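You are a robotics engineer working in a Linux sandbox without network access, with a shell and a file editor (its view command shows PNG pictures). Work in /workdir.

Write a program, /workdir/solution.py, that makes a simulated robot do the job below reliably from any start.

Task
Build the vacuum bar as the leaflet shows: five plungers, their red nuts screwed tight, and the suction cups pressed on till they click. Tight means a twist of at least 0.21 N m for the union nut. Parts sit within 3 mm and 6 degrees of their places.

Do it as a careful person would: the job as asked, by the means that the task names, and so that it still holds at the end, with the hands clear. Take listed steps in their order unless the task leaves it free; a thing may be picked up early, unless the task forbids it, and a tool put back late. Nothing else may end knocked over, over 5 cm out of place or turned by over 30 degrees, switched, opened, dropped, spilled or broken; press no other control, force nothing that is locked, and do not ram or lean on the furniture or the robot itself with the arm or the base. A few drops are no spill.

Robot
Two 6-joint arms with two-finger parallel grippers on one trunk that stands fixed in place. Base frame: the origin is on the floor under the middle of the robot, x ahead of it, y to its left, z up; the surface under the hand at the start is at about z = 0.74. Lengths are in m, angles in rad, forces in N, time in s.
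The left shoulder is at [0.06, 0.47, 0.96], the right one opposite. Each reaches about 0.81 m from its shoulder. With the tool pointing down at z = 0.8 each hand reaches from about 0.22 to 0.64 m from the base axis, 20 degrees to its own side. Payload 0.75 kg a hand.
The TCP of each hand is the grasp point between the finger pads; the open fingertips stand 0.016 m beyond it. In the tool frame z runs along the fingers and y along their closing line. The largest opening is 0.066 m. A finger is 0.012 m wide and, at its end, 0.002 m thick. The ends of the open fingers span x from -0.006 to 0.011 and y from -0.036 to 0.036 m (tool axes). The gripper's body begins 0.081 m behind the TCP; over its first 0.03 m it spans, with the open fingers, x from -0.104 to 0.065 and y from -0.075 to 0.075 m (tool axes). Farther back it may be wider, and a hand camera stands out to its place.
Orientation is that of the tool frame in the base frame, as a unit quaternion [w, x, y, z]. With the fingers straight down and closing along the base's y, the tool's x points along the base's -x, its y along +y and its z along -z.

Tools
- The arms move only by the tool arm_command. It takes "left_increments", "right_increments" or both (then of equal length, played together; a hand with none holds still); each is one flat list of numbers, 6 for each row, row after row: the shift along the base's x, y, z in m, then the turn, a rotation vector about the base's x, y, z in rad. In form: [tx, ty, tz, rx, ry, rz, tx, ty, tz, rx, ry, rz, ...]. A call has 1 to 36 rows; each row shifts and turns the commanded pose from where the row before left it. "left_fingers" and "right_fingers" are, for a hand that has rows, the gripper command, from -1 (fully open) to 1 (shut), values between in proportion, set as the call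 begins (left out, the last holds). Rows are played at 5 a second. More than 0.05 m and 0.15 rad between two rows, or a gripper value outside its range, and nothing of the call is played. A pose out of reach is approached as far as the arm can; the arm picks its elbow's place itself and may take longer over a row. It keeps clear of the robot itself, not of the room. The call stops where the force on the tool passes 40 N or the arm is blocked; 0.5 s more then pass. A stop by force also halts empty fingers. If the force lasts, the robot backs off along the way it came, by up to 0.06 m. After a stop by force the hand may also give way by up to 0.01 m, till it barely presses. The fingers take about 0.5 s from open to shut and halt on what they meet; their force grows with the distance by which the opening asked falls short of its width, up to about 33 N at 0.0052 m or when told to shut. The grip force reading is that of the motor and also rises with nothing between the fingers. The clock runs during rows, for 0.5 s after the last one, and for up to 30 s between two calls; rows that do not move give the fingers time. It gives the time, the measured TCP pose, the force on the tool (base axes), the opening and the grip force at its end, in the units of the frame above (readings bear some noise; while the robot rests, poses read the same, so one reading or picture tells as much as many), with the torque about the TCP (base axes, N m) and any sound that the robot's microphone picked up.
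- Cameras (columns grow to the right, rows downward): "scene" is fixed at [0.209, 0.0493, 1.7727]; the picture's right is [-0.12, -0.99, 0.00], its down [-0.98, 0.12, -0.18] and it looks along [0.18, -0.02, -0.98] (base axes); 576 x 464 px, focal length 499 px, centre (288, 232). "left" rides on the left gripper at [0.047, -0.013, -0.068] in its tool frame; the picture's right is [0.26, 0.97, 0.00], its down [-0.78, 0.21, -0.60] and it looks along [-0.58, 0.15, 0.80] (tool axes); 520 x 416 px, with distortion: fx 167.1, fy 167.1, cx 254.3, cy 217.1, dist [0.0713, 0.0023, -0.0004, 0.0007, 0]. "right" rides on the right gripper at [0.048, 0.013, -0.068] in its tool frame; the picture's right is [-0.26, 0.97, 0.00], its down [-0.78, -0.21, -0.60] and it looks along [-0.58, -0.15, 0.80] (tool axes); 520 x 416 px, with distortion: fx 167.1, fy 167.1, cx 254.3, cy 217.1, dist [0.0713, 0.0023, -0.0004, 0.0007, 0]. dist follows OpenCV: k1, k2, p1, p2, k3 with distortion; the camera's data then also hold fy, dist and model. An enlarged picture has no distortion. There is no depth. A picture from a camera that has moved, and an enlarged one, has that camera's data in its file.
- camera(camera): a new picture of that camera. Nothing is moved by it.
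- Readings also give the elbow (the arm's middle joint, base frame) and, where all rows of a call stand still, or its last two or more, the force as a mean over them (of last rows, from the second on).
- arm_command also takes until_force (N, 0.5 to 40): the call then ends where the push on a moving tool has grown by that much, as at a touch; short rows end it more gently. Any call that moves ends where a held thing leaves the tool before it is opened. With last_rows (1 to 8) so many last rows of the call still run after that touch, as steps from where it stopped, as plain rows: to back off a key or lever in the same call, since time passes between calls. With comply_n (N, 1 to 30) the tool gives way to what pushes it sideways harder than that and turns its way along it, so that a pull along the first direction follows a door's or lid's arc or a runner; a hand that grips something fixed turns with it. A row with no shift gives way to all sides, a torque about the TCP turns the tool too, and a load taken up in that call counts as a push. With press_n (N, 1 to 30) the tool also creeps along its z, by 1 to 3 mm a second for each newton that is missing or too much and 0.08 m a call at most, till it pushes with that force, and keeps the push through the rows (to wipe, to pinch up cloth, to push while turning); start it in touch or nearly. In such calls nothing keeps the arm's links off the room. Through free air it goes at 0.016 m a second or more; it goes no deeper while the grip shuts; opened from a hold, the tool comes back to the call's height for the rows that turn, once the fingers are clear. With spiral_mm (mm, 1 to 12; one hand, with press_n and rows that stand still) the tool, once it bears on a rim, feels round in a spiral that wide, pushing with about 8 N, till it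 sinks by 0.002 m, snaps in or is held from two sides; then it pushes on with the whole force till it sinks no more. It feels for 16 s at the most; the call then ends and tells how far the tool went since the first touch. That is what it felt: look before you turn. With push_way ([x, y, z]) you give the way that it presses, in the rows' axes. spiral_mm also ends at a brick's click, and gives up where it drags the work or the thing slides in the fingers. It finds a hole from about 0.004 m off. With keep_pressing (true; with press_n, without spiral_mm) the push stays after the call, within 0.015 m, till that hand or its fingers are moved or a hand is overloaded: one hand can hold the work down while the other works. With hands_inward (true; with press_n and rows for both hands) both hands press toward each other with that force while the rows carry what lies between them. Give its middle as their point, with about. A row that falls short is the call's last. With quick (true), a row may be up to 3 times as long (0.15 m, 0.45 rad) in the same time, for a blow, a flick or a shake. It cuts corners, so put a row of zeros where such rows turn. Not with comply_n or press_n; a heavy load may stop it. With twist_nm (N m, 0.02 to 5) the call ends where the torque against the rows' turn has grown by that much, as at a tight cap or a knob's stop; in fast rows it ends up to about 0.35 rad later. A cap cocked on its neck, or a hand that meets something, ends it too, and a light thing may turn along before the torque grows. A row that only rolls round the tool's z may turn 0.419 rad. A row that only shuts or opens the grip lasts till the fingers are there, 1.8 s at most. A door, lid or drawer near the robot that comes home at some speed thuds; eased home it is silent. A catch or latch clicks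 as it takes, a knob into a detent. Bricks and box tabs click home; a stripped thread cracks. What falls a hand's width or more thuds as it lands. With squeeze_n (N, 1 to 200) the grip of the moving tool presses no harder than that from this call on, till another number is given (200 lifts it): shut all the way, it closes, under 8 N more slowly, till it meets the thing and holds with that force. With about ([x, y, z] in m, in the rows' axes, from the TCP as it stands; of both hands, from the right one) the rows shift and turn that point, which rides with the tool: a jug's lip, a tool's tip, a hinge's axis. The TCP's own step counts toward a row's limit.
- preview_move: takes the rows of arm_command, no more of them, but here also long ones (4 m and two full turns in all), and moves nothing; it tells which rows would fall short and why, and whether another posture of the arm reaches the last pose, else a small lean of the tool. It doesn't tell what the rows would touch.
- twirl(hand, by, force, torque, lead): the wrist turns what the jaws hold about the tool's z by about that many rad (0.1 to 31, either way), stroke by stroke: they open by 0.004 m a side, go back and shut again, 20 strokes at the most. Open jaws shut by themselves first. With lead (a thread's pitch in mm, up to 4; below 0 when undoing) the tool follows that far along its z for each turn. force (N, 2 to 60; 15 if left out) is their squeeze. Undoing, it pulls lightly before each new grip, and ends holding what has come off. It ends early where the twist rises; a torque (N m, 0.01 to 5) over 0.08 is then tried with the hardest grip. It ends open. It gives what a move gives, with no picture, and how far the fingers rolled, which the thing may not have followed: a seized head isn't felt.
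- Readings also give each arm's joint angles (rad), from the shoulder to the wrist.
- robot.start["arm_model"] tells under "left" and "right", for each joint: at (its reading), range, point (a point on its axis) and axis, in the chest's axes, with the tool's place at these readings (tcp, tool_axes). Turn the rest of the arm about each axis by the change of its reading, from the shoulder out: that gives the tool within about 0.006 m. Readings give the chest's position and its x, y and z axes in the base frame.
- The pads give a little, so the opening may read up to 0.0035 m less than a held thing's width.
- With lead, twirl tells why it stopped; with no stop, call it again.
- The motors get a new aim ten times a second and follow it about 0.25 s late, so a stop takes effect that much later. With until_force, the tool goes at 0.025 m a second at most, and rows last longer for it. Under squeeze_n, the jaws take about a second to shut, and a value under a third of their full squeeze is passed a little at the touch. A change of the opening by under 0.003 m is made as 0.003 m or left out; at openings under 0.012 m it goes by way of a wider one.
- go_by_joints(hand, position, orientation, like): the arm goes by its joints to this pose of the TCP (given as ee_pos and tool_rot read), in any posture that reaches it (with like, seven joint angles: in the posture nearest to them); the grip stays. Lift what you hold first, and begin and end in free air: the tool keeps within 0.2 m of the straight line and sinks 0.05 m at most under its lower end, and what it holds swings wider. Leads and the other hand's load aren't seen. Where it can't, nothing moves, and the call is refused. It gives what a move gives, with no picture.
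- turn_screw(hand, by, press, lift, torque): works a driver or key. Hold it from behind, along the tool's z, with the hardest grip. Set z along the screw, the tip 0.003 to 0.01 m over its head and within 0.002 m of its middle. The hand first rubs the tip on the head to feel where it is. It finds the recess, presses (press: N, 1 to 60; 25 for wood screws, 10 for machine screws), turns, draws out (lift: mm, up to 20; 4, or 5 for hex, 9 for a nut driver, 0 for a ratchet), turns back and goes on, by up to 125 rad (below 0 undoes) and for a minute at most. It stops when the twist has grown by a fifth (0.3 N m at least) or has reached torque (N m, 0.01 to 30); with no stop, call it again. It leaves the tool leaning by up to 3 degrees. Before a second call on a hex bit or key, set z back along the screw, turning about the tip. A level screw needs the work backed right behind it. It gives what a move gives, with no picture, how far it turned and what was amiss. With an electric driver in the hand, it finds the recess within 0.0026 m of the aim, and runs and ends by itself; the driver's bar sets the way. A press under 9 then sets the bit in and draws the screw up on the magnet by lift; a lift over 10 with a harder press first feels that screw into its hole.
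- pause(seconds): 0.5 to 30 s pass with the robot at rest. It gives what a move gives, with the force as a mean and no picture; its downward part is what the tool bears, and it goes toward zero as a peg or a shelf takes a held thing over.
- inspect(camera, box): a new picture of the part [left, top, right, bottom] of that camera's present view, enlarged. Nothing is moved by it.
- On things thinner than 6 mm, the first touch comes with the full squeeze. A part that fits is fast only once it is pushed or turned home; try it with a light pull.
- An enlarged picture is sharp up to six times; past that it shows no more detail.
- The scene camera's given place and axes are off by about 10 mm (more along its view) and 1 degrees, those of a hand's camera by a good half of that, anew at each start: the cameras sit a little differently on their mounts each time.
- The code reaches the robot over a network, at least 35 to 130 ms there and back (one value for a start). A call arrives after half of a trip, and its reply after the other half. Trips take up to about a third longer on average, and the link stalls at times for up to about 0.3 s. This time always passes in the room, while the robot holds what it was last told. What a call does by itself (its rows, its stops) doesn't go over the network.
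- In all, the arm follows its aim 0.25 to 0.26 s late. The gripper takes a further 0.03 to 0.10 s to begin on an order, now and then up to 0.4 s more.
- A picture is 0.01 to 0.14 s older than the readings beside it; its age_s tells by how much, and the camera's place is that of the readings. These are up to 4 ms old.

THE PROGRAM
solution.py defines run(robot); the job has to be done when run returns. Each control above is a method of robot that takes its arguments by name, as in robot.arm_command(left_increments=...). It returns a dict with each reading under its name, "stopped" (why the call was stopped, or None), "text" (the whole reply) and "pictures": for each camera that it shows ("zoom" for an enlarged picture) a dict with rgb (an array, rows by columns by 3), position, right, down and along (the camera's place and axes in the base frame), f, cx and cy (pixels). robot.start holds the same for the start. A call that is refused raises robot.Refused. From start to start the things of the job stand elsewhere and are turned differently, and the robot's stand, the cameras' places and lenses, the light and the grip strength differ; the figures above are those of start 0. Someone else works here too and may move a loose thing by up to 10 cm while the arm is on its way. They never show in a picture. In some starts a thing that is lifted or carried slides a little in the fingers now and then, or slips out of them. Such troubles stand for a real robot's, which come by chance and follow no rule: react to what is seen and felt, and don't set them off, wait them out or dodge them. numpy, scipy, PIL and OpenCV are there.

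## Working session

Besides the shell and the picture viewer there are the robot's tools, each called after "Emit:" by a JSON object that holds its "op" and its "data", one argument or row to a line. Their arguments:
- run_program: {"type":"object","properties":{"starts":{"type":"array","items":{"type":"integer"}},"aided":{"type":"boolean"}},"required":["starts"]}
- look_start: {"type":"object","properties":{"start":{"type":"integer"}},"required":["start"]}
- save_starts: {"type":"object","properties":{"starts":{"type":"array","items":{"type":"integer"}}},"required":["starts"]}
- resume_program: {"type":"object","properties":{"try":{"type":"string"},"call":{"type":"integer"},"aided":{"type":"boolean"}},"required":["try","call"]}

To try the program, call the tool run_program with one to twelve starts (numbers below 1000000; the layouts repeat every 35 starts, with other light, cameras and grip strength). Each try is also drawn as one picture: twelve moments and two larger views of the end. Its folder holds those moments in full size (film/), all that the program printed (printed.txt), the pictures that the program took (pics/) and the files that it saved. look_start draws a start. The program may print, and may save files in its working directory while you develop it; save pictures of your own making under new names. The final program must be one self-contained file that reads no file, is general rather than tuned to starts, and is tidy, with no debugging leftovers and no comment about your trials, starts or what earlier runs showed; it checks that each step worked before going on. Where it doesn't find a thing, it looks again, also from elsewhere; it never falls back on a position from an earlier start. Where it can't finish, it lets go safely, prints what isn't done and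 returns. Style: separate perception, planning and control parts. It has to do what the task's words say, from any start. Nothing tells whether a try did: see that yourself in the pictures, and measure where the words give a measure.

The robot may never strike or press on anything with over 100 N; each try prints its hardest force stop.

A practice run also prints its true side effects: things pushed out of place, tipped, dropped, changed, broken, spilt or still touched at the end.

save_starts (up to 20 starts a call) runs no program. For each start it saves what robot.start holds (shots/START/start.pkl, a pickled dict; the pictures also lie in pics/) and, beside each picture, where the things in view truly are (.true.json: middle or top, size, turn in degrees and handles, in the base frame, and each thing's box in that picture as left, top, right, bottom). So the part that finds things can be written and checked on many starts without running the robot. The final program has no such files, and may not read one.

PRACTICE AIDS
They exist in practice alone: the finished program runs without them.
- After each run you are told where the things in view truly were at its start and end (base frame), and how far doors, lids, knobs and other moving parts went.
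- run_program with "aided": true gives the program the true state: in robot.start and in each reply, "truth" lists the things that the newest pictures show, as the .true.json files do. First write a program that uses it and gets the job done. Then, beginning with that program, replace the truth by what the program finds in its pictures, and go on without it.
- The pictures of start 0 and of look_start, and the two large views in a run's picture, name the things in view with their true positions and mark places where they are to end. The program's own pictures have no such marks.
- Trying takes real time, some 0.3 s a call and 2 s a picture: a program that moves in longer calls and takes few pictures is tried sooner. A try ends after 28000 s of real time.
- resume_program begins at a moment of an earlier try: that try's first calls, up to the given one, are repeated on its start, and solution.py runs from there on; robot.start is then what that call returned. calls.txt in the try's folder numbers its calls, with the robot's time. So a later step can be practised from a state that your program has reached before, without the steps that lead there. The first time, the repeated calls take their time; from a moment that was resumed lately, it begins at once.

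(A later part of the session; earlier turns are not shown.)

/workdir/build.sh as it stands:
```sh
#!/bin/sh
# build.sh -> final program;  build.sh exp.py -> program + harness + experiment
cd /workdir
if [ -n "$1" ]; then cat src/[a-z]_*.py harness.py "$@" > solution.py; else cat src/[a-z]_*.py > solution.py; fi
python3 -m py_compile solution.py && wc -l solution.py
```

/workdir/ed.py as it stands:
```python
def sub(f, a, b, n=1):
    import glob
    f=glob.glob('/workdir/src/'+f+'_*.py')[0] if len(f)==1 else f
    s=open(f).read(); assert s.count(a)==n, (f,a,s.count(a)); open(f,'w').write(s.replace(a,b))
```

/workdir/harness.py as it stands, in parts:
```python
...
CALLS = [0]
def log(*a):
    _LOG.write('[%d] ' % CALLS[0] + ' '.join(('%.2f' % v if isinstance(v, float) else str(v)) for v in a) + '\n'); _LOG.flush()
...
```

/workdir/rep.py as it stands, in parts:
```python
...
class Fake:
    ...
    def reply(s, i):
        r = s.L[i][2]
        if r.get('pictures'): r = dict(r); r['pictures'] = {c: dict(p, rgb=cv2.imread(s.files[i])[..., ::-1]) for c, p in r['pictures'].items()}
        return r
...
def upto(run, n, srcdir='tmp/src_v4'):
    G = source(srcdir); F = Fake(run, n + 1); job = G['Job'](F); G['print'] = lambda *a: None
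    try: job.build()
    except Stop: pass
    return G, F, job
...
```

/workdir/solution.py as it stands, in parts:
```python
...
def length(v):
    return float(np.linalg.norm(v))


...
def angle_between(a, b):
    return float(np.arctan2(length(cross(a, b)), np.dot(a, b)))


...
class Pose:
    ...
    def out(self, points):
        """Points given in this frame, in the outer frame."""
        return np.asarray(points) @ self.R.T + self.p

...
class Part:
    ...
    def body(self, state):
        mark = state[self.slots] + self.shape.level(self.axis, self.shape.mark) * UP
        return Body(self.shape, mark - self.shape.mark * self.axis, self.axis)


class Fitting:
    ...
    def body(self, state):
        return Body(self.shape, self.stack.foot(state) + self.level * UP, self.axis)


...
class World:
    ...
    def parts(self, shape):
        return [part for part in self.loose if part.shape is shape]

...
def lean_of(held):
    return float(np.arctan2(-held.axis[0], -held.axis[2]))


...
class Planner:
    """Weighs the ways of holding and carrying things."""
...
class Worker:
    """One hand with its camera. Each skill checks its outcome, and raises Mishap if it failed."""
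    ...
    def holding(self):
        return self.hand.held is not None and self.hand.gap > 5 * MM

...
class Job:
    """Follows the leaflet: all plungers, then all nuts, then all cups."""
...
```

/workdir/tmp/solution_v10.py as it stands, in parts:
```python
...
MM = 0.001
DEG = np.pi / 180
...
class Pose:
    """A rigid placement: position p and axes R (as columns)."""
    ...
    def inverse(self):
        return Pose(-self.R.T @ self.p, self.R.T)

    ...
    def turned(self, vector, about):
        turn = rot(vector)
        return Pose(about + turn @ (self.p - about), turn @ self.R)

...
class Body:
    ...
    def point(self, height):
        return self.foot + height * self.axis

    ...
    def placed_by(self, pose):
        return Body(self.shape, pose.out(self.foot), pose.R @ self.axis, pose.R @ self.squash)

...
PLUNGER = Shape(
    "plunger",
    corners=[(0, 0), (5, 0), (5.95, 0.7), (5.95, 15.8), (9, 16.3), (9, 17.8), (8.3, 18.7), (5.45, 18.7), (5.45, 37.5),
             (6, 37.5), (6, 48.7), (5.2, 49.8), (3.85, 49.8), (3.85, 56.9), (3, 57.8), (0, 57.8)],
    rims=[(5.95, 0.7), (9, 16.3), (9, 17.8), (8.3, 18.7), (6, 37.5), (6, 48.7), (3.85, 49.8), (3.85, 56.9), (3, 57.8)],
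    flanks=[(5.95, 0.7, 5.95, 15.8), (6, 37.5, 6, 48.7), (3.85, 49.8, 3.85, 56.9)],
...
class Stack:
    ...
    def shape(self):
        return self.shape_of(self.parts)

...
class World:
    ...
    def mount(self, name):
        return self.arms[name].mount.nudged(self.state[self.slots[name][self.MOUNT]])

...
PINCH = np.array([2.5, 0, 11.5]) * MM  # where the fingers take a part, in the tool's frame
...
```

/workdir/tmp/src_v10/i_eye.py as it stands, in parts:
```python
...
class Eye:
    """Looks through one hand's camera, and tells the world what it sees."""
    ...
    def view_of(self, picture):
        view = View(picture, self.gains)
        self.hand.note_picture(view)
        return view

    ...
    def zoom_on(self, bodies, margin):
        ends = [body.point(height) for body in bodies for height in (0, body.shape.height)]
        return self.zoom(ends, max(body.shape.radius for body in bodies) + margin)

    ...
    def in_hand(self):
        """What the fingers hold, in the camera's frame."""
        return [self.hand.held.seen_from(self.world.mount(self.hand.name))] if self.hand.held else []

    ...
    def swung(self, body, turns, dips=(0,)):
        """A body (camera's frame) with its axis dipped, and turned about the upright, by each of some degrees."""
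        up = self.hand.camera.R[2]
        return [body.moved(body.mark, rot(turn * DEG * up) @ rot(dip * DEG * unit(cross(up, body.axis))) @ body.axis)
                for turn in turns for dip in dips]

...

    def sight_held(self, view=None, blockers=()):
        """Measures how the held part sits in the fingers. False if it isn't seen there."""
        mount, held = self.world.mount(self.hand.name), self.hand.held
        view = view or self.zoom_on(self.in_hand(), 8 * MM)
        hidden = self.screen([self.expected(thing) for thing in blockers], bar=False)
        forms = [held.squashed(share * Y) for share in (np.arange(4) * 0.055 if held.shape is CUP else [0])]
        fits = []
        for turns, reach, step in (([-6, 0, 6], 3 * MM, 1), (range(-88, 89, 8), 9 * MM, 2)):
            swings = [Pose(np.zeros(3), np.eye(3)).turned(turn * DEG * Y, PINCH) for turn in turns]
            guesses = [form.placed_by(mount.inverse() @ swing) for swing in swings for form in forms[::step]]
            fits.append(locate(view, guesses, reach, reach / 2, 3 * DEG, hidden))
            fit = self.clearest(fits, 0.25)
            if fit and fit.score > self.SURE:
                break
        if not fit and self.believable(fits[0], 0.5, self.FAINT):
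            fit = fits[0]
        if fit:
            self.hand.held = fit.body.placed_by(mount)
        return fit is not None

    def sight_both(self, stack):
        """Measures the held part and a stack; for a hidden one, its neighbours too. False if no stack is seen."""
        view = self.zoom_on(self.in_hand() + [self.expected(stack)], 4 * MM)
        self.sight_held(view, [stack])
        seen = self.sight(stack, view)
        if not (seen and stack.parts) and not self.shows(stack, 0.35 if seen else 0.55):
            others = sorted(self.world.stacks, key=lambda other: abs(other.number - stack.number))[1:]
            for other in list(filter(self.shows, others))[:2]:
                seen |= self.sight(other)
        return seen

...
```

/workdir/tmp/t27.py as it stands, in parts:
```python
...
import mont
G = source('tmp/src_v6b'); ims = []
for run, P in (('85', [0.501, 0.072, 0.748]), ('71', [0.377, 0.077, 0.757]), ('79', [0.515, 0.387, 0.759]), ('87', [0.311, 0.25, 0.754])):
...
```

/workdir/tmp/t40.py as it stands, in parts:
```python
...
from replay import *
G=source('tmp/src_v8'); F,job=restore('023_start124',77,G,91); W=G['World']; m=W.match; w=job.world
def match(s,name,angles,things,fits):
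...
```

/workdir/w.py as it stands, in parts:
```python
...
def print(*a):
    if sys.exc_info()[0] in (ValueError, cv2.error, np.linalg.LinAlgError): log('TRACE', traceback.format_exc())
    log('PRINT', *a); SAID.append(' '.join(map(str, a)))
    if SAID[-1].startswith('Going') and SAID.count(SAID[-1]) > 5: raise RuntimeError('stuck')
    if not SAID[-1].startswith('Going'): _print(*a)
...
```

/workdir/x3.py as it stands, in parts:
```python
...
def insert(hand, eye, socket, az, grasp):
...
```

```bash
cd /workdir; grep -n -E "^\[(12[6-9]|1[34][0-9]|15[0-9])\]" runs/023_start109/out.txt | cut -c1-165 | head -52; echo; grep -E "^\[(16[89]|17[0-9]|18[0-4])\]" runs/020_start54/out.txt | cut -c1-165; ls runs/023_start109 | grep -v fit_ ; cat rep.py | head -70
```

```text
147:[126]  sight Part(plunger) True 0.64/1.00 rel [0.9 0.2 -154.2] chg [-0.1 0.4 0.0]
148:[127]  . l t189 n5 p [316.5 33.4 800.7] e [1.7 2.5 1.3] az 45 F [0.9 -1.4 2.6] T 0.02 gap 28.0    
149:[128]  sight Part(plunger) True 0.62/1.00 rel [-2.1 -0.3 -61.3] chg [0.9 -0.5 0.9]
150:[128]  l.feel_down(Pose([316.0 31.0 800.6]),Part(plunger))
151:[129]   . l t190 n2 p [313.8 33.2 790.5] e [0.4 0.1 1.1] az 45 F [1.3 -2.2 3.9] T -0.04 gap 28.0    
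152:[129]  l.feel_down(Pose([316.0 31.0 792.6]),Part(plunger))
153:[130]   . l t191 n2 p [314.2 32.6 782.2] e [1.1 0.1 0.9] az 45 F [1.4 -1.6 2.1] T 0.03 gap 28.0    
154:[131]  . l t192 n3 p [314.0 33.0 781.7]  az 45 F [-0.2 -0.3 5.4] T -0.00 gap 10.6    squeeze_n=200
155:[132]  . l t195 n10 p [313.9 33.6 932.1] e [-0.6 0.2 0.4] az 45 F [0.9 -0.1 -4.3] T 0.02 gap 6.7    
156:[133]  l.sight_held() -> False pinch [0.6 0.1 0.4] axis [-4.8 -0.1] sq 0.00 tilt [0.2 0.2] 0.28/0.67
157:[133] l.fit(Stack(4,0))
158:[134]  . l t201 n18 p [484.0 121.1 887.8] e [-1.3 1.5 -4.9] az 120 F [0.7 -0.5 0.6] T -0.03 gap 6.7    
159:[135]  l.sight_held(.,(Stack(4,0))) -> True pinch [-0.9 0.8 12.6] axis [-3.2 -0.1] sq 0.00 tilt [1.5 0.3] 0.52/0.70
160:[135]  sight Stack(4,0) True 0.56/0.85 rel [0.1 -0.9 -101.4] chg [0.6 1.4 0.1]
161:[135]  l.line_up(Stack(4,0),.)
162:[136]   . l t204 n3 p [484.0 116.0 875.4] e [1.7 -1.4 2.4] az 120 F [2.8 -2.5 2.2] T 0.03 gap 6.6    
163:[137]   l.sight_held(.,(Stack(4,0))) -> True pinch [-0.5 0.6 12.8] axis [-4.2 -0.6] sq 0.00 tilt [-0.6 -0.6] 0.55/0.70
164:[137]   sight Stack(4,0) True 0.58/0.76 rel [-0.2 3.2 -88.8] chg [0.6 0.3 0.3]
165:[138]   . l t206 n2 p [485.1 119.0 866.1] e [0.8 0.9 2.0] az 120 F [1.1 -0.2 3.5] T -0.00 gap 6.6    
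166:[139]   l.sight_held(.,(Stack(4,0))) -> True pinch [-0.2 0.4 13.4] axis [-5.4 -1.2] sq 0.00 tilt [-0.8 -1.1] 0.73/0.72
167:[139]   sight Stack(4,0) True 0.53/0.75 rel [-1.4 0.5 -79.7] chg [0.3 0.5 0.1]
168:[139]  line_up -> True 
169:[139]  l.lower_plunger(Fit(plunger,4,1.9),.)
170:[140]   . l t208 n6 p [484.2 119.4 853.1] e [0.0 -0.1 0.4] az 120 F [-1.2 0.7 1.4] T -0.02 gap 6.6    
171:[141]   . l t210 n4 p [484.7 119.2 847.0] e [0.5 0.0 2.5] az 120 F [1.2 -1.3 3.2] T -0.02 gap 6.6    
172:[141]  lower_plunger -> True 
173:[141]  l.leave(Fit(plunger,4,1.9))
174:[142]   . l t211 n1 p [484.3 119.4 845.9] e [-0.4 -0.0 -1.1] az 120 F [-4.0 2.5 -2.9] T -0.00 gap 6.6    
175:[143]   . l t212 n3 p [484.2 119.6 847.0]  az 120 F [-4.2 3.2 -2.7] T -0.03 gap 24.6    squeeze_n=200
176:[144]   sight Stack(4,1) True 0.65/1.00 rel [-1.0 -0.5 -60.9] chg [-0.2 0.0 -0.2]
177:[145]   . l t214 n5 p [483.2 118.6 895.8] e [-0.2 -1.4 2.2] az 120 F [0.1 -0.9 -4.4] T -0.04 gap 24.6    
178:[145] CHECKPOINT t 214 [0, 1, 0, 0, 1]
179:[145]  .rescue(plunger) -> None 
180:[145]  .next_move(plunger,(Stack(0,0),Stack(2,0),Stack(3,0))) -> (left,-1.745,Part(plunger),Body(plunger,[305.1 7.6 749.1],[49.4 28.5 -5.6])) 
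181:[145] l.pick(Part(plunger),-1.745)
182:[146]  . l t224 n29 p [336.9 182.3 894.3] e [0.9 0.7 1.1] az -25 F [5.6 -7.2 -0.3] T 0.10 gap 27.5    
183:[148]  l.scan() -> None nnnnccpnccpcp bar [483.2 -20.9 89.8] True off [0.9 -0.3 0.9 -2.2 1.0 -1.2] tz 738.7
184:[149]  sight Part(plunger) True 0.53/1.00 rel [-19.7 -38.8 -145.6] chg [0.3 -0.2 -0.1]
185:[150]  . l t227 n7 p [334.7 182.3 760.1] e [-0.7 -0.9 -3.0] az -26 F [1.3 -2.2 3.1] T -0.02 gap 27.5    
186:[151]  sight Part(plunger) True 0.51/1.00 rel [-17.7 -38.7 -10.8] chg [-0.5 -0.1 -0.0]
187:[151]  l.feel_down(Pose([334.3 179.2 764.6]),Part(plunger))
188:[152]   . l t229 n2 p [335.5 182.9 753.0] e [-0.6 0.3 -0.3] az -25 F [1.8 -1.1 2.2] T -0.07 gap 27.5    
189:[152]  l.feel_down(Pose([334.3 179.2 756.6]),Part(plunger))
190:[153]   . l t230 n2 p [334.7 183.3 744.5] e [-1.5 -0.1 -0.8] az -25 F [-1.3 1.6 5.8] T -0.02 gap 27.5    
191:[154]  . l t232 n3 p [334.9 183.4 744.5]  az -25 F [-0.7 1.4 4.7] T 0.03 gap 10.6    squeeze_n=200
192:[155]  . l t234 n10 p [334.7 184.1 895.2] e [-0.7 0.3 1.5] az -25 F [-0.2 0.1 -5.1] T -0.04 gap 10.6    
193:[156]  l.sight_held() -> True pinch [-1.0 0.2 -1.1] axis [-99.8 -0.8] sq 0.00 tilt [23.8 51.9] 0.67/0.56
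194:[156] l.set_down(Body(plunger,[305.1 7.6 749.1],[49.4 28.5 -5.6]))
195:[157]  . l t239 n19 p [343.0 28.7 759.3] e [0.9 -0.5 -0.1] az -61 F [1.6 -1.5 3.0] T 0.03 gap 10.6    
196:[158]  l.sight_held() -> True pinch [-1.0 0.2 -1.0] axis [-99.8 -0.7] sq 0.00 tilt [49.4 28.4] 0.62/0.56
197:[159]  . l t241 n7 p [343.4 29.9 743.4] e [0.0 0.4 0.5] az -61 F [2.5 -2.9 8.0] T 0.05 gap 10.6    

[168]  . l t212 n5 p [291.4 249.7 793.6] e [-1.2 -0.1 -2.8] az 45 F [0.7 -0.9 3.0] T -0.01 gap 28.7    
[169]  sight Part(plunger) True 0.59/1.00 rel [0.6 -1.4 -56.2] chg [-0.4 -0.6 -0.0]
[170]  . l t213 n2 p [292.0 247.9 779.3] e [0.5 -0.8 -1.1] az 45 F [2.5 -0.7 3.2] T -0.04 gap 28.7    
[171]  . l t215 n3 p [291.6 247.9 778.7]  az 45 F [4.0 -3.6 8.1] T -0.09 gap 10.6    squeeze_n=200
[172]  . l t218 n10 p [291.3 249.3 929.9] e [-1.2 0.8 1.2] az 45 F [1.1 0.0 -5.2] T 0.01 gap 10.6    
[173]  l.sight_held() -> True pinch [0.5 -0.3 3.7] axis [0.2 0.5] sq 0.00 tilt [0.5 0.2] 0.34/0.82
[173] l.fit(Stack(4,0))
[174]  . l t224 n21 p [559.7 270.1 895.3] e [0.5 -0.6 0.2] az 65 F [1.9 -1.5 2.5] T -0.00 gap 10.6    
[175]  l.sight_held(.,(Stack(4,0))) -> True pinch [-0.8 0.2 9.6] axis [0.5 0.4] sq 0.00 tilt [0.2 -0.2] 0.45/0.86
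[175]  sight Stack(4,0) True 0.58/1.00 rel [-1.6 1.7 -110.7] chg [-0.8 0.9 -0.8]
[175]  l.line_up(Stack(4,0),.)
[176]   . l t228 n5 p [557.8 270.0 869.4] e [0.4 -0.8 0.5] az 65 F [1.6 -1.0 3.6] T -0.01 gap 10.6    
[177]   l.sight_held(.,(Stack(4,0))) -> True pinch [-0.4 0.0 9.8] axis [-0.9 -0.1] sq 0.00 tilt [-1.7 0.3] 0.66/0.87
[177]   sight Stack(4,0) True 0.56/0.80 rel [1.0 1.0 -84.1] chg [0.1 0.3 -0.0]
[178]   . l t230 n2 p [556.0 270.8 857.3] e [-2.3 -0.9 -2.8] az 65 F [-6.1 3.5 1.4] T -0.03 gap 10.6    
[179]   l.sight_held(.,(Stack(4,0))) -> True pinch [-0.3 0.0 9.7] axis [-0.9 -0.1] sq 0.00 tilt [0.5 -0.1] 0.71/0.87
[179]   sight Stack(4,0) True 0.50/0.59 rel [2.6 -0.4 -71.9] chg [-0.1 -0.3 0.1]
[179]  line_up -> False 
[179]  l.line_up(Stack(4,0),.)
[180]   . l t231 n2 p [558.0 271.5 867.6] e [-0.7 0.5 -1.4] az 65 F [1.4 -1.1 -5.2] T -0.03 gap 10.6    
[181]   l.sight_held(.,(Stack(4,0))) -> True pinch [-0.3 0.0 9.6] axis [-1.0 -0.1] sq 0.00 tilt [0.3 -0.1] 0.71/0.87
[181]   sight Stack(4,0) True 0.54/0.76 rel [0.5 -0.6 -82.5] chg [-0.1 0.2 -0.2]
[182]   . l t232 n2 p [561.0 270.2 861.5] e [2.5 0.5 1.5] az 65 F [2.3 0.0 3.1] T -0.04 gap 10.6    
[183]   l.sight_held(.,(Stack(4,0))) -> True pinch [-0.4 0.0 9.8] axis [-0.9 -0.0] sq 0.00 tilt [-0.2 0.1] 0.71/0.87
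[183]   sight Stack(4,0) True 0.58/0.79 rel [-2.3 0.5 -76.2] chg [0.0 0.0 0.0]
[183]  line_up -> False 
[183]  l.line_up(Stack(4,0),.)
[184]   . l t234 n2 p [558.7 272.0 867.7] e [-0.2 1.3 -1.4] az 65 F [4.5 -1.4 -4.9] T -0.03 gap 10.6    
calls.txt
film
film.png
log.pkl
out.txt
pics
printed.txt
solution.py
state_121.pkl
state_145.pkl
state_163.pkl
state_191.pkl
state_215.pkl
state_240.pkl
state_255.pkl
state_283.pkl
state_364.pkl
state_390.pkl
state_433.pkl
state_460.pkl
state_505.pkl
state_513.pkl
state_542.pkl
state_57.pkl
state_644.pkl
state_670.pkl
state_710.pkl
state_725.pkl
state_73.pkl
state_762.pkl
state_793.pkl
state_821.pkl
state_857.pkl
state_887.pkl
state_93.pkl
# replay(run, srcdir) -> namespace; Fake robot that serves logged replies (pictures are re-cut if the zoom box differs)
import sys, glob, pickle, os, numpy as np, cv2
np.set_printoptions(precision=1, suppress=True, linewidth=220)
class Stop(Exception): pass
def source(srcdir='src'):
    G = {'__name__': 'sol'}
    exec(compile(''.join(open(f).read() for f in sorted(glob.glob('/workdir/' + srcdir + '/[a-z]_*.py'))), 'sol', 'exec'), G); return G
def logof(run):
    L = []; f = open(f'/workdir/runs/{run}/log.pkl', 'rb')
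    while True:
        try: L.append(pickle.load(f))
        except EOFError: break
    files = sorted([p for p in glob.glob(f'/workdir/runs/{run}/pics/*.png') if not os.path.basename(p).startswith('000')], key=lambda p: int(os.path.basename(p).split('_')[0]))
    return L, dict(zip([i for i, l in enumerate(L) if i and l[2].get('pictures')], files))
class Fake:
    class Refused(Exception): pass
    def __init__(s, run, upto=10**6):
        s.L, s.files = logof(run); s.start = s.L[0][2]; s.i = 0; s.upto = upto
    def reply(s, i):
        r = s.L[i][2]
        if r.get('pictures'): r = dict(r); r['pictures'] = {c: dict(p, rgb=cv2.imread(s.files[i])[..., ::-1]) for c, p in r['pictures'].items()}
        return r
    def __getattr__(s, name):
        def call(**kw):
            if s.i + 1 >= min(len(s.L), s.upto): raise Stop
            s.i += 1
            n, k, r = s.L[s.i]
            if n != name or (n == 'inspect' and np.abs(np.subtract(k['box'], kw['box'])).max() > 3): print('DIVERGED', s.i, n, name); raise Stop
            return s.reply(s.i)
        return call
def upto(run, n, srcdir='tmp/src_v4'):
    G = source(srcdir); F = Fake(run, n + 1); job = G['Job'](F); G['print'] = lambda *a: None
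    try: job.build()
    except Stop: pass
    return G, F, job
def truth(F, i, name=None):
    return [t for t in F.L[i][2].get('truth') or [] if name in (None, t['name'])]
```

```bash
cd /workdir; cat > tmp/e71.py <<'E'
from ed import sub
sub('i', '''        """Measures how the held part sits in the fingers. False if it isn't seen there."""''',
 '''        """Measures how the held part sits in the fingers, where it may have slid or swung. False if it isn't seen."""''')
sub('i', '''        fits = []
        for turns, reach, step in (([-6, 0, 6], 3 * MM, 1), (range(-88, 89, 8), 9 * MM, 2)):
            swings = [Pose(np.zeros(3), np.eye(3)).turned(turn * DEG * Y, PINCH) for turn in turns]
            guesses = [form.placed_by(mount.inverse() @ swing) for swing in swings for form in forms[::step]]
''', '''        slid = [([0], [7, 10, 13], 3 * MM, 1)] if held.shape is PLUNGER else []
        searches = [([-6, 0, 6], [0], 3 * MM, 1), *slid, (range(-88, 89, 8), [0], 9 * MM, 2)]
        fits = []
        for turns, slides, reach, step in searches:
            moves = [Pose(-slide * MM * held.axis, np.eye(3)).turned(turn * DEG * Y, PINCH)
                     for turn in turns for slide in slides]
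            guesses = [form.placed_by(mount.inverse() @ move) for move in moves for form in forms[::step]]
''')
E
./py tmp/e71.py
cat > tmp/t68.py <<'E'
import sys; sys.path.insert(0,'/workdir')
from rep import *
import copy,inspect,re,textwrap
def method(srcdir):
    s=open(f'/workdir/{srcdir}/i_eye.py').read()
    return textwrap.dedent(s[s.index('    def sight_held'):s.index('    def sight_both')])
for run,n,src in (('023_start109',132,'tmp/src_v8'),('020_start54',172,'tmp/src_v6')):
    G,F,job=upto(run,n,src); print(run,F.i)
    if F.i!=n: continue
    w=job.workers['left']; held=w.hand.held
    pic=F.reply(n+1)['pictures']['zoom']; view=w.eye.view_of(pic)
    if not hasattr(w.eye,'SURE'): type(w.eye).SURE=0.55
    for name in ('tmp/src_v10','src'):
        H={}; exec(method(name),G,H); w.hand.held=held
        loc=G['locate']; sc=[]
        def spy(*a,**k):
            f=loc(*a,**k); sc.append(f and (round(f.score,2),round(f.share,2))); return f
        G['locate']=spy
        try: ok=H['sight_held'](w.eye,view)
        except Exception as e: ok=repr(e)
        G['locate']=loc; h=w.hand.held
        print(' ',name,ok,sc,'pinch',(h.point(h.shape.grip_height)-G['PINCH'])*1000,'lean',round(np.degrees(G['lean_of'](h)),1))
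E
timeout 550 python3 tmp/t68.py
```

```text
DIVERGED 69 arm_command inspect
023_start109 69
DIVERGED 126 arm_command inspect
020_start54 126
```

```bash
cd /workdir; cat ck.py; sed -n 1,200p harness.py | grep -n -A16 "def checkpoint\|def restore"; ls runs/020_start54/state_* 2>/dev/null | head -20; cat x_rec.py | head -40
```

```text
from rep import *
import builtins
def ck(run, call, srcdir='tmp/src_v4'):
    G = source(srcdir); builtins.SOL = G
    class U(pickle.Unpickler):
        def persistent_load(s, k): return None if k == 'robot' else {x.name: x for x in (*G['ORDER'], G['SOCKET'])}[k]
    return G, U(open(f'/workdir/runs/{run}/state_{call}.pkl', 'rb')).load()[1]
def heightmap(ob, marks=()):
    h = ob.heights; im = cv2.applyColorMap(np.uint8(np.clip(h / .15, 0, 1) * 255), cv2.COLORMAP_JET); im[h < 0] = 255
    return im[::-1, ::-1].copy()
51:def checkpoint(obj, tag):
52-    with open('state_%d.pkl' % CALLS[0], 'wb') as f: _Keep(f).dump((CALLS[0], obj))
53-    log('CHECKPOINT', tag)
54:def restore(path, robot):
55-    import builtins; builtins.SOL = globals()
56-    u = pickle.Unpickler(open(path, 'rb'))
57-    class U(pickle.Unpickler):
58-        def persistent_load(s, k): return robot if k == 'robot' else robot.Refused if k == 'Refused' else {x.name: x for x in (PLUNGER, NUT, CUP, SOCKET)}[k]
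59-    CALLS[0], obj = U(open(path, 'rb')).load()
60-    return obj
61-def guarded(f):
62-    def run(robot):
63-        try: f(Spy(robot))
64-        except Exception: log('CRASH', traceback.format_exc()); print('crash')
65-    return run
# ---------------- recovery test (practice only): lets go of parts in the lift ----------------
_send = Hand.send
FALL = {'armed': False, 'left': {PLUNGER: 2, NUT: 1, CUP: 1}, 'origins': [], 'until': 4}
def send(self, rows, **o):
    rows = np.round(rows, 4)
    if 'rng' not in FALL:
        FALL['rng'] = np.random.default_rng(int(abs(self.robot.start['left_ee_pos'][0]) * 1e4 + abs(self.robot.start['right_ee_pos'][1]) * 1e7))
    if FALL['armed'] and self.held is not None and np.sum(rows[:, 2]) > 0.07:
        FALL['armed'] = False; FALL['left'][self.held.shape] -= 1
        h = FALL['rng'].uniform(0.05, 0.10); z = np.cumsum(rows[:, 2]); k = int(np.argmin(np.abs(z - h))) + 1
        _send(self, rows[:k]); log('DROPPING', self.held.shape.name, self.pose.p * 1000)
        _send(self, rows[k:] if k < len(rows) else np.zeros((2, 6)), gap=self.gap + 8 * MM); _send(self, np.zeros((3, 6)), gap=0)
        self.guess_aim()
        raise Mishap('test drop %s %d' % (self.held.shape.name, FALL['left'][self.held.shape]))
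    return _send(self, rows, **o)
Hand.send = send
_pick = Worker.pick
def pick(self, part, lean):
    FALL['armed'] = FALL['left'][part.shape] > 0 and self.world.body(part).upright and lean is not None
    try: return _pick(self, part, lean)
    finally: FALL['armed'] = False
Worker.pick = pick
trace(Planner, 'rescue', False)
_step2 = Job.step
def step(self):
    if all(len(s.parts) >= FALL['until'] and s.parts[-1].fast for s in self.world.stacks): log('PHASE DONE'); return False
    return _step2(self)
Job.step = step
```

```bash
cd /workdir; cat w.py | head -60; grep -n "def hold" -A26 src/k_plan.py | sed -n 1,60p | grep -v "^--" | tail -32; grep -n "class Hold" -A14 src/k_plan.py
```

```text
# ---------------- logging wrapper ----------------
def _fmt(v):
    if isinstance(v, Part): return 'Part(%s)' % v.shape.name
    if isinstance(v, Fitting): return 'Fit(%s,%d,%.1f)' % (v.shape.name, v.stack.number, v.level * 1000)
    if isinstance(v, Stack): return 'Stack(%d,%d)' % (v.number, len(v.parts))
    if isinstance(v, Body): return 'Body(%s,%s,%s)' % (v.shape.name, v.foot * 1000, (v.axis / DEG).round(1))
    if isinstance(v, Shape): return v.name
    if isinstance(v, Pose): return 'Pose(%s)' % (v.p * 1000)
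    if isinstance(v, (float, np.floating)): return '%.4g' % v
    if isinstance(v, (tuple, list)): return '(' + ','.join(_fmt(x) for x in v[:6]) + ')'
    if isinstance(v, np.ndarray): return 'arr%s' % (v.shape,) if v.size > 6 else str(v.round(3).tolist())
    if callable(v) or isinstance(v, (View, Fit)): return '.'
    return str(v)
DEPTH = [0]
def trace(cls, name, before=True, after=None):
    f = getattr(cls, name)
    @functools.wraps(f)
    def g(self, *a, **k):
        who = getattr(self, 'name', None) or getattr(getattr(self, 'hand', None), 'name', ' ')
        head = ' ' * DEPTH[0] + who[0] + '.' + name + _fmt(a)
        if before: log(head); DEPTH[0] += 1
        try: r = f(self, *a, **k)
        finally:
            if before: DEPTH[0] -= 1
        if not before or r is not None or after: log(head if not before else ' ' * DEPTH[0] + name, '->', _fmt(r), after(self, r, *a) if after else '')
        return r
    setattr(cls, name, g)
for _n in [n for n in vars(Worker) if n[0] != '_' and callable(getattr(Worker, n)) and n not in ('view_pose', 'holding', 'level', 'travel', 'rise', 'confirm', 'check_held', 'check_grip', 'tight', 'fitting_pose', 'sink', 'turn', 'check_top', 'sight_top', 'seize', 'release', 'park', 'look_from', 'cup_on_tip', 'turn_upright')]: trace(Worker, _n)
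for _n in ('next_move', 'early_move', 'strokes', 'regrasp'): trace(Planner, _n, False)
trace(Job, 'recover', False)
trace(Worker, 'cup_on_tip', False, lambda s, r, st, *a: 'aside %s' % ((s.hand.pose.out(s.hand.held.foot) - s.world.body(st).foot) * 1000))
def _held(s, r, *a):
    h = s.hand.held
    return 'pinch %s axis %s sq %.2f tilt %s' % ((h.point(h.shape.grip_height) - PINCH) * 1000, np.array([lean_of(h), h.axis[1]]) / DEG, length(h.squash), (s.hand.pose.R @ h.axis)[:2] / DEG) + ' ' + SCORE[0] if h else ''
def _world(s, r, *a):
    w = s.world
    return '%s bar %s %s off %s tz %.1f' % (''.join(p.shape.name[0] for p in w.loose), w.state[w.bar] * [1000, 1000, 1 / DEG], w.bar_sure, w.offsets(s.hand.name) / DEG, w.table_z * 1000)
trace(Eye, 'sight_held', False, _held)
trace(Eye, 'scan', False, _world)
trace(Eye, 'calibrate', False, lambda s, r: s.world.state[s.world.slots[s.hand.name][18:21]] * 1000)
trace(Eye, 'adopt', False, lambda s, r, *a: _fmt(s.world.body(s.world.loose[-1])) + ' %.2f' % a[0].score)
trace(Eye, 'sight_top', False, lambda s, r, st, *a: '%s tilt %.1f %s bar %s' % (_fmt(st.parts[-1]), st.parts[-1].tilt / DEG, ' '.join(SCORE[2::-1]), s.world.state[s.world.bar] * [1000, 1000, 1 / DEG]))
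_believable = Eye.believable
SCORE = ['']
def believable(self, fit, *a):
    SCORE[:] = ['%.2f/%.2f' % (fit.score, fit.share) if fit else 'nofit'] + SCORE[:2]
    return _believable(self, fit, *a)
Eye.believable = believable
_sight = Eye.sight
def sight(self, thing, *a, **k):
    b = self.world.body(thing).foot - self.hand.pose.out(PINCH)
    r = _sight(self, thing, *a, **k)
    log(' ' * DEPTH[0] + 'sight', _fmt(thing), r, SCORE[0], 'rel', (self.world.body(thing).foot - self.hand.pose.out(PINCH)) * 1000, 'chg', (self.world.body(thing).foot - self.hand.pose.out(PINCH) - b) * 1000)
    return r
Eye.sight = sight
_play = Hand.play
GOAL = [None]
def play(self, path, *a, **k):
    GOAL[0] = self.arm.pose(path[-1])
    return _play(self, path, *a, **k)
49-
50-
51-def block(xs, ys, zs, spacing):
52-    """Points that fill a box, given in millimetres."""
53-    lines = [np.linspace(low, high, int(np.ceil((high - low) / spacing)) + 1) for low, high in (xs, ys, zs)]
256:    def hold(self, name, part, lean):
257-        """How a hand takes a loose part: by its waist at a lean, or, if that is None, in any way."""
258-        body, shape = self.world.body(part), part.shape
259-        if lean is None:
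260-            cost, hold = self.odd_hold(name, part)
261-            if np.isinf(cost):
262-                raise Mishap(f"the {name} hand has no room for the {shape.name}")
263-            return hold
264-        R = hold_pose(grasp_of(shape, lean), body, self.closing(name, part, lean)).R
265-        return Hold(about_z(-azimuth_of(body.axis)) @ R, shape.grip_height, shape.grip_width + FINGER_ROOM)
266-
267-    def odd_hold(self, name, part):
268-        """The easiest hold that will lift a part, be it slanting, askew, off its waist or by its ends: (cost, hold)."""
269-        (body, obstacles, rise), shape = self.task(part), part.shape
270-        skew = np.arcsin(np.abs(self.ATTITUDES[..., 1] @ about_z(-azimuth_of(body.axis)) @ body.axis) * 0.9999) / DEG
271-        heights = [shape.grip_height] + [28 * MM, 8 * MM] * (shape is PLUNGER)
272-        ways = [(height, shape.grip_width + 11 * MM, skew / 7) for height in heights]  # with the opening and its risk
273-        if body.lying:
274-            ways += [(height, shape.grip_width + 19 * MM, skew / 14) for height in heights[:2]]
275-            ways += [(shape.height / 2, min(shape.height + 12 * MM, MAX_GAP), 1.5 + (90 - skew) / 8)]
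276-        best = np.inf, None
277-        for height, gap, risk in ways:
278-            holds = Hold(self.ATTITUDES, height, gap)
279-            poses = above_table(holds.pose(body), self.world.table_z, gap)
280-            shallow = (poses.p - holds.pose(body).p)[:, 2] / (1.2 * MM)
281-            sound = np.flatnonzero((risk < 3) & (shallow < 3))
282-            costs = self.strain(name, Pose(poses.p[sound], poses.R[sound]), gap, obstacles, rise)
40:class Hold:
41-    """A way of taking a loose part: the tool's axes if the part points along x, where on its axis, and the opening."""
42-
43-    def __init__(self, axes, height, gap):
44-        self.axes, self.height, self.gap = axes, height, gap
45-
46-    def pose(self, body):
47-        R = about_z(azimuth_of(body.axis)) @ self.axes
48-        return Pose(body.point(self.height) - R @ PINCH, R)
49-
50-
51-def block(xs, ys, zs, spacing):
52-    """Points that fill a box, given in millimetres."""
53-    lines = [np.linspace(low, high, int(np.ceil((high - low) / spacing)) + 1) for low, high in (xs, ys, zs)]
54-    return np.array(list(itertools.product(*lines))) * MM
```

```bash
cd /workdir; python3 - <<'E'
import textwrap
s=open('tmp/src_v10/i_eye.py').read()
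old=textwrap.dedent(s[s.index('    def sight_held'):s.index('    def sight_both')]).replace('def sight_held','def old_sight_held')
open('x_slide.py','w').write('''# ---------------- experiment: upright plungers are taken higher up than the model believes; plungers only ----------------
'''+old+'''
SLID=[0.0]; COUNT=[0]
_hold = Planner.hold
def hold(self, name, part, lean):
    h = _hold(self, name, part, lean)
    if SLID[0]: h.height += SLID[0]
    return h
Planner.hold = hold
_pick = Worker.pick
def pick(self, part, lean):
    COUNT[0] += 1
    SLID[0] = [11.5, 12.5, 4.5, 11][COUNT[0] % 4] * MM if part.shape is PLUNGER and lean is not None and self.world.body(part).upright and COUNT[0] < 9 else 0.0
    try: return _pick(self, part, lean)
    finally: SLID[0] = 0.0
Worker.pick = pick
_check_held = Worker.check_held
def check_held(self):
    hand = self.hand
    if SLID[0] and self.holding():
        true = hand.held
        prior = hand.held = true.placed_by(Pose(SLID[0] * true.axis, np.eye(3)))
        view = self.eye.zoom_on(self.eye.in_hand(), 8 * MM); out = []
        for f in (old_sight_held, Eye.sight_held):
            hand.held = prior; ok = f(self.eye, view)
            out.append('%s foot off %.1f axis off %.1f' % (ok, length(hand.held.foot - true.foot) / MM, angle_between(hand.held.axis, true.axis) / DEG))
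        log('SLIDE %.1f lean %.0f gap %.1f | old' % (SLID[0] / MM, lean_of(true) / DEG, hand.gap / MM), out[0], '| new', out[1])
        return
    _check_held(self)
Worker.check_held = check_held
_step2 = Job.step
def step(self):
    if CALLS[0] > 420 or all(s.parts and s.parts[-1].fast for s in self.world.stacks): log('PHASE DONE'); return False
    return _step2(self)
Job.step = step
''')
E
./build.sh w.py x_slide.py
```

```text
2759 solution.py
```

Emit:
{"op": "run_program", "data": {
  "starts": [65,57,62,142],
  "aided": true
}}

```text
start 65: the program ran to its end; ended at 297 s after 203 calls; force stops 0; side effects: none; picture: runs/031_start65/film.png
truly, at the start (base frame, m): vacuum bar middle [0.488, 0.078, 0.773], turned -90.0 degrees; spring plunger middle [0.577, 0.281, 0.769], turned 32.0 degrees; spring plunger middle [0.387, -0.006, 0.769], turned -177.0 degrees; spring plunger middle [0.627, 0.205, 0.769], turned 21.0 degrees; spring plunger middle [0.574, 0.148, 0.769], turned -126.0 degrees; spring plunger middle [0.609, -0.003, 0.769], turned 100.0 degrees; union nut middle [0.364, 0.064, 0.747], turned -70.0 degrees; suction cup middle [0.308, -0.14, 0.752], turned -79.0 degrees; union nut middle [0.381, -0.057, 0.747], turned -81.0 degrees; suction cup middle [0.549, -0.153, 0.752], turned 176.0 degrees; union nut middle [0.411, 0.153, 0.747], turned -94.0 degrees; suction cup middle [0.424, -0.17, 0.752], turned 128.0 degrees; union nut middle [0.579, 0.079, 0.747], turned 64.0 degrees; suction cup middle [0.44, -0.249, 0.752], turned 147.0 degrees; union nut middle [0.309, 0.102, 0.747], turned 153.0 degrees; suction cup middle [0.594, -0.066, 0.752], turned 59.0 degrees
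truly, at the end (base frame, m): vacuum bar middle [0.488, 0.078, 0.773], turned -90.0 degrees; spring plunger middle [0.488, 0.148, 0.819], turned 17.0 degrees; spring plunger middle [0.488, -0.062, 0.819], turned 178.0 degrees; spring plunger middle [0.489, 0.218, 0.819], turned 15.0 degrees; spring plunger middle [0.488, 0.079, 0.819], turned -146.0 degrees; spring plunger middle [0.488, 0.008, 0.819], turned 74.0 degrees; union nut middle [0.364, 0.064, 0.747], turned -70.0 degrees; suction cup middle [0.308, -0.14, 0.752], turned -79.0 degrees; union nut middle [0.381, -0.057, 0.747], turned -81.0 degrees; suction cup middle [0.549, -0.153, 0.752], turned 176.0 degrees; union nut middle [0.411, 0.153, 0.747], turned -94.0 degrees; suction cup middle [0.424, -0.17, 0.752], turned 128.0 degrees; union nut middle [0.326, -0.082, 0.747], turned 54.0 degrees; suction cup middle [0.44, -0.249, 0.752], turned 147.0 degrees; union nut middle [0.309, 0.102, 0.747], turned 153.0 degrees; suction cup middle [0.594, -0.066, 0.752], turned 59.0 degrees
Not done: 0 plungers aren't in, 5 nuts aren't tight, 5 cups aren't on straight.
1 mishaps

start 57: the program ran to its end; ended at 268 s after 193 calls; force stops 0; side effects: none; picture: runs/031_start57/film.png
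truly, at the start (base frame, m): vacuum bar middle [0.53, 0.084, 0.773], turned -88.0 degrees; spring plunger middle [0.734, 0.304, 0.769], turned -174.0 degrees; spring plunger middle [0.514, 0.302, 0.769], turned -131.0 degrees; spring plunger middle [0.373, 0.137, 0.769], turned 134.0 degrees; spring plunger middle [0.394, 0.417, 0.769], turned 86.0 degrees; spring plunger middle [0.421, 0.102, 0.769], turned -9.0 degrees; union nut middle [0.711, 0.24, 0.747], turned 178.0 degrees; suction cup middle [0.405, 0.003, 0.752], turned -134.0 degrees; union nut middle [0.43, -0.063, 0.747], turned -5.0 degrees; suction cup middle [0.553, -0.146, 0.752], turned -164.0 degrees; union nut middle [0.366, -0.222, 0.747], turned -3.0 degrees; suction cup middle [0.566, -0.206, 0.752], turned -169.0 degrees; union nut middle [0.622, 0.16, 0.747], turned -81.0 degrees; suction cup middle [0.347, -0.038, 0.752], turned 64.0 degrees; union nut middle [0.455, -0.136, 0.747], turned 34.0 degrees; suction cup middle [0.479, -0.246, 0.752], turned 47.0 degrees
truly, at the end (base frame, m): vacuum bar middle [0.53, 0.084, 0.773], turned -88.0 degrees; spring plunger middle [0.533, 0.014, 0.819], turned 149.0 degrees; spring plunger middle [0.531, 0.084, 0.819], turned -121.0 degrees; spring plunger middle [0.527, 0.154, 0.819], turned 145.0 degrees; spring plunger middle [0.525, 0.224, 0.819], turned 80.0 degrees; spring plunger middle [0.536, -0.055, 0.819], turned -33.0 degrees; union nut middle [0.711, 0.24, 0.747], turned 178.0 degrees; suction cup middle [0.405, 0.003, 0.752], turned -134.0 degrees; union nut middle [0.43, -0.063, 0.747], turned -5.0 degrees; suction cup middle [0.553, -0.146, 0.752], turned -164.0 degrees; union nut middle [0.366, -0.222, 0.747], turned -3.0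 degrees; suction cup middle [0.566, -0.206, 0.752], turned -169.0 degrees; union nut middle [0.622, 0.16, 0.747], turned -81.0 degrees; suction cup middle [0.347, -0.038, 0.752], turned 64.0 degrees; union nut middle [0.455, -0.136, 0.747], turned 34.0 degrees; suction cup middle [0.479, -0.246, 0.752], turned 47.0 degrees
Not done: 0 plungers aren't in, 5 nuts aren't tight, 5 cups aren't on straight.
1 mishaps

start 62: the program ran to its end; ended at 321 s after 200 calls; force stops 0; side effects: none; picture: runs/031_start62/film.png
truly, at the start (base frame, m): vacuum bar middle [0.527, 0.042, 0.773], turned -91.0 degrees; spring plunger middle [0.682, 0.339, 0.769], turned 99.0 degrees; spring plunger middle [0.659, 0.055, 0.769], turned -108.0 degrees; spring plunger middle [0.351, 0.11, 0.769], turned -52.0 degrees; spring plunger middle [0.424, 0.004, 0.769], turned -130.0 degrees; spring plunger middle [0.692, 0.27, 0.769], turned -119.0 degrees; union nut middle [0.357, 0.202, 0.747], turned 8.0 degrees; suction cup middle [0.476, -0.291, 0.752], turned 6.0 degrees; union nut middle [0.415, -0.059, 0.747], turned 1.0 degrees; suction cup middle [0.354, -0.045, 0.752], turned -16.0 degrees; union nut middle [0.344, 0.264, 0.747], turned -35.0 degrees; suction cup middle [0.619, -0.084, 0.752], turned -54.0 degrees; union nut middle [0.543, -0.205, 0.747], turned 144.0 degrees; suction cup middle [0.719, -0.274, 0.752], turned -69.0 degrees; union nut middle [0.408, 0.078, 0.747], turned -35.0 degrees; suction cup middle [0.356, -0.195, 0.752], turned 44.0 degrees
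truly, at the end (base frame, m): vacuum bar middle [0.527, 0.042, 0.773], turned -91.0 degrees; spring plunger middle [0.529, 0.111, 0.819], turned 38.0 degrees; spring plunger middle [0.525, -0.028, 0.819], turned -138.0 degrees; spring plunger middle [0.53, 0.182, 0.819], turned -37.0 degrees; spring plunger middle [0.524, -0.099, 0.819], turned -144.0 degrees; spring plunger middle [0.527, 0.042, 0.819], turned -149.0 degrees; union nut middle [0.357, 0.202, 0.747], turned 8.0 degrees; suction cup middle [0.476, -0.291, 0.752], turned 6.0 degrees; union nut middle [0.415, -0.059, 0.747], turned 1.0 degrees; suction cup middle [0.354, -0.045, 0.752], turned -16.0 degrees; union nut middle [0.344, 0.264, 0.747], turned -35.0 degrees; suction cup middle [0.47, -0.007, 0.752], turned -99.0 degrees; union nut middle [0.543, -0.205, 0.747], turned 144.0 degrees; suction cup middle [0.719, -0.274, 0.752], turned -69.0 degrees; union nut middle [0.408, 0.078, 0.747], turned -35.0 degrees; suction cup middle [0.356, -0.195, 0.752], turned 44.0 degrees
Not done: 0 plungers aren't in, 5 nuts aren't tight, 5 cups aren't on straight.
1 mishaps

start 142: the program ran to its end; ended at 275 s after 186 calls; force stops 0; side effects: none; picture: runs/031_start142/film.png
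truly, at the start (base frame, m): vacuum bar middle [0.515, -0.079, 0.773], turned -84.0 degrees; spring plunger middle [0.419, 0.011, 0.769], turned 26.0 degrees; spring plunger middle [0.424, -0.028, 0.769], turned -96.0 degrees; spring plunger middle [0.327, 0.128, 0.769], turned 114.0 degrees; spring plunger middle [0.602, 0.208, 0.769], turned 23.0 degrees; spring plunger middle [0.473, 0.265, 0.769], turned 65.0 degrees; union nut middle [0.416, 0.276, 0.747], turned -153.0 degrees; suction cup middle [0.366, -0.344, 0.752], turned 137.0 degrees; union nut middle [0.332, -0.25, 0.747], turned 54.0 degrees; suction cup middle [0.507, -0.401, 0.752], turned 141.0 degrees; union nut middle [0.27, -0.138, 0.747], turned 60.0 degrees; suction cup middle [0.271, -0.331, 0.752], turned 8.0 degrees; union nut middle [0.277, 0.032, 0.747], turned -25.0 degrees; suction cup middle [0.353, -0.115, 0.752], turned 30.0 degrees; union nut middle [0.653, -0.327, 0.747], turned -103.0 degrees; suction cup middle [0.303, -0.413, 0.752], turned -82.0 degrees
truly, at the end (base frame, m): vacuum bar middle [0.515, -0.079, 0.773], turned -84.0 degrees; spring plunger middle [0.531, -0.218, 0.819], turned 7.0 degrees; spring plunger middle [0.524, -0.148, 0.819], turned -115.0 degrees; spring plunger middle [0.516, -0.079, 0.819], turned 91.0 degrees; spring plunger middle [0.507, -0.009, 0.819], turned -3.0 degrees; spring plunger middle [0.499, 0.061, 0.819], turned 35.0 degrees; union nut middle [0.416, 0.276, 0.747], turned -153.0 degrees; suction cup middle [0.366, -0.344, 0.752], turned 137.0 degrees; union nut middle [0.332, -0.25, 0.747], turned 54.0 degrees; suction cup middle [0.507, -0.401, 0.752], turned 141.0 degrees; union nut middle [0.27, -0.138, 0.747], turned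 60.0 degrees; suction cup middle [0.271, -0.331, 0.752], turned 8.0 degrees; union nut middle [0.277, 0.032, 0.747], turned -25.0 degrees; suction cup middle [0.353, -0.115, 0.752], turned 30.0 degrees; union nut middle [0.653, -0.327, 0.747], turned -103.0 degrees; suction cup middle [0.303, -0.413, 0.752], turned -82.0 degrees
Not done: 0 plungers aren't in, 5 nuts aren't tight, 5 cups aren't on straight.
1 mishaps
```

```bash
cd /workdir; rm -f runs/031_*/state_*.pkl; for d in runs/031_*; do echo $d; grep -h -E "SLIDE|PRINT Going" $d/out.txt | cut -c1-150; done; grep -h "sight_held" runs/031_*/out.txt | grep -c False; grep -h "sight_held" runs/031_*/out.txt | wc -l
```

```text
runs/031_start142
[78] SLIDE 12.5 lean 25 gap 6.4 | old False foot off 12.5 axis off 0.0 | new True foot off 0.9 axis off 0.7
[100] SLIDE 4.5 lean 10 gap 10.4 | old True foot off 1.1 axis off 0.3 | new True foot off 1.1 axis off 0.3
[123] SLIDE 11.0 lean 25 gap 6.6 | old True foot off 3.9 axis off 2.8 | new True foot off 3.9 axis off 2.7
[147] SLIDE 11.5 lean 5 gap 6.4 | old True foot off 8.0 axis off 7.9 | new True foot off 1.1 axis off 0.3
[170] SLIDE 12.5 lean 10 gap 6.4 | old False foot off 12.5 axis off 0.0 | new True foot off 1.8 axis off 0.6
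runs/031_start57
[73] SLIDE 12.5 lean 25 gap 6.4 | old True foot off 2.9 axis off 1.9 | new True foot off 2.6 axis off 1.7
[96] SLIDE 4.5 lean 30 gap 10.4 | old True foot off 0.7 axis off 0.5 | new True foot off 0.7 axis off 0.5
[119] SLIDE 11.0 lean 15 gap 10.4 | old True foot off 0.3 axis off 0.5 | new True foot off 0.3 axis off 0.4
[142] SLIDE 11.5 lean 5 gap 6.4 | old False foot off 11.5 axis off 0.0 | new True foot off 1.3 axis off 0.5
[177] SLIDE 12.5 lean 0 gap 6.4 | old False foot off 12.5 axis off 0.0 | new True foot off 1.0 axis off 0.3
runs/031_start62
[91] SLIDE 4.5 lean 25 gap 10.4 | old True foot off 1.0 axis off 0.5 | new True foot off 1.1 axis off 0.5
[116] SLIDE 11.0 lean 10 gap 6.5 | old True foot off 5.4 axis off 0.9 | new True foot off 2.3 axis off 1.1
[140] SLIDE 11.5 lean 0 gap 6.5 | old True foot off 6.2 axis off 5.1 | new True foot off 1.2 axis off 0.5
[162] SLIDE 12.5 lean 20 gap 6.6 | old False foot off 12.5 axis off 0.0 | new True foot off 4.8 axis off 0.3
[183] SLIDE 4.5 lean 46 gap 10.4 | old True foot off 1.7 axis off 0.8 | new True foot off 1.7 axis off 0.8
runs/031_start65
[93] SLIDE 4.5 lean 10 gap 10.6 | old True foot off 1.0 axis off 1.1 | new True foot off 1.0 axis off 1.1
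[116] SLIDE 11.0 lean 10 gap 6.6 | old True foot off 5.1 axis off 2.5 | new True foot off 3.7 axis off 2.6
[139] SLIDE 11.5 lean 0 gap 6.6 | old True foot off 0.5 axis off 1.4 | new True foot off 0.6 axis off 1.0
[163] SLIDE 12.5 lean 15 gap 6.6 | old False foot off 12.5 axis off 0.0 | new False foot off 12.5 axis off 0.0
[187] SLIDE 4.5 lean 40 gap 10.6 | old True foot off 1.2 axis off 0.6 | new True foot off 1.2 axis off 0.6
1
88
```

```bash
cd /workdir; ./build.sh; awk 'length>120' solution.py | wc -l; diff solution.py tmp/solution_v10.py; rm -rf tmp/src_v11; cp -r src tmp/src_v11; cp solution.py tmp/solution_v11.py
```

```text
2539 solution.py
0
1305c1305
<         """Measures how the held part sits in the fingers, where it may have slid or swung. False if it isn't seen."""
---
>         """Measures how the held part sits in the fingers. False if it isn't seen there."""
1310,1311d1309
<         slid = [([0], [7, 10, 13], 3 * MM, 1)] if held.shape is PLUNGER else []
<         searches = [([-6, 0, 6], [0], 3 * MM, 1), *slid, (range(-88, 89, 8), [0], 9 * MM, 2)]
1313,1316c1311,1313
<         for turns, slides, reach, step in searches:
<             moves = [Pose(-slide * MM * held.axis, np.eye(3)).turned(turn * DEG * Y, PINCH)
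<                      for turn in turns for slide in slides]
<             guesses = [form.placed_by(mount.inverse() @ move) for move in moves for form in forms[::step]]
---
>         for turns, reach, step in (([-6, 0, 6], 3 * MM, 1), (range(-88, 89, 8), 9 * MM, 2)):
>             swings = [Pose(np.zeros(3), np.eye(3)).turned(turn * DEG * Y, PINCH) for turn in turns]
>             guesses = [form.placed_by(mount.inverse() @ swing) for swing in swings for form in forms[::step]]
```

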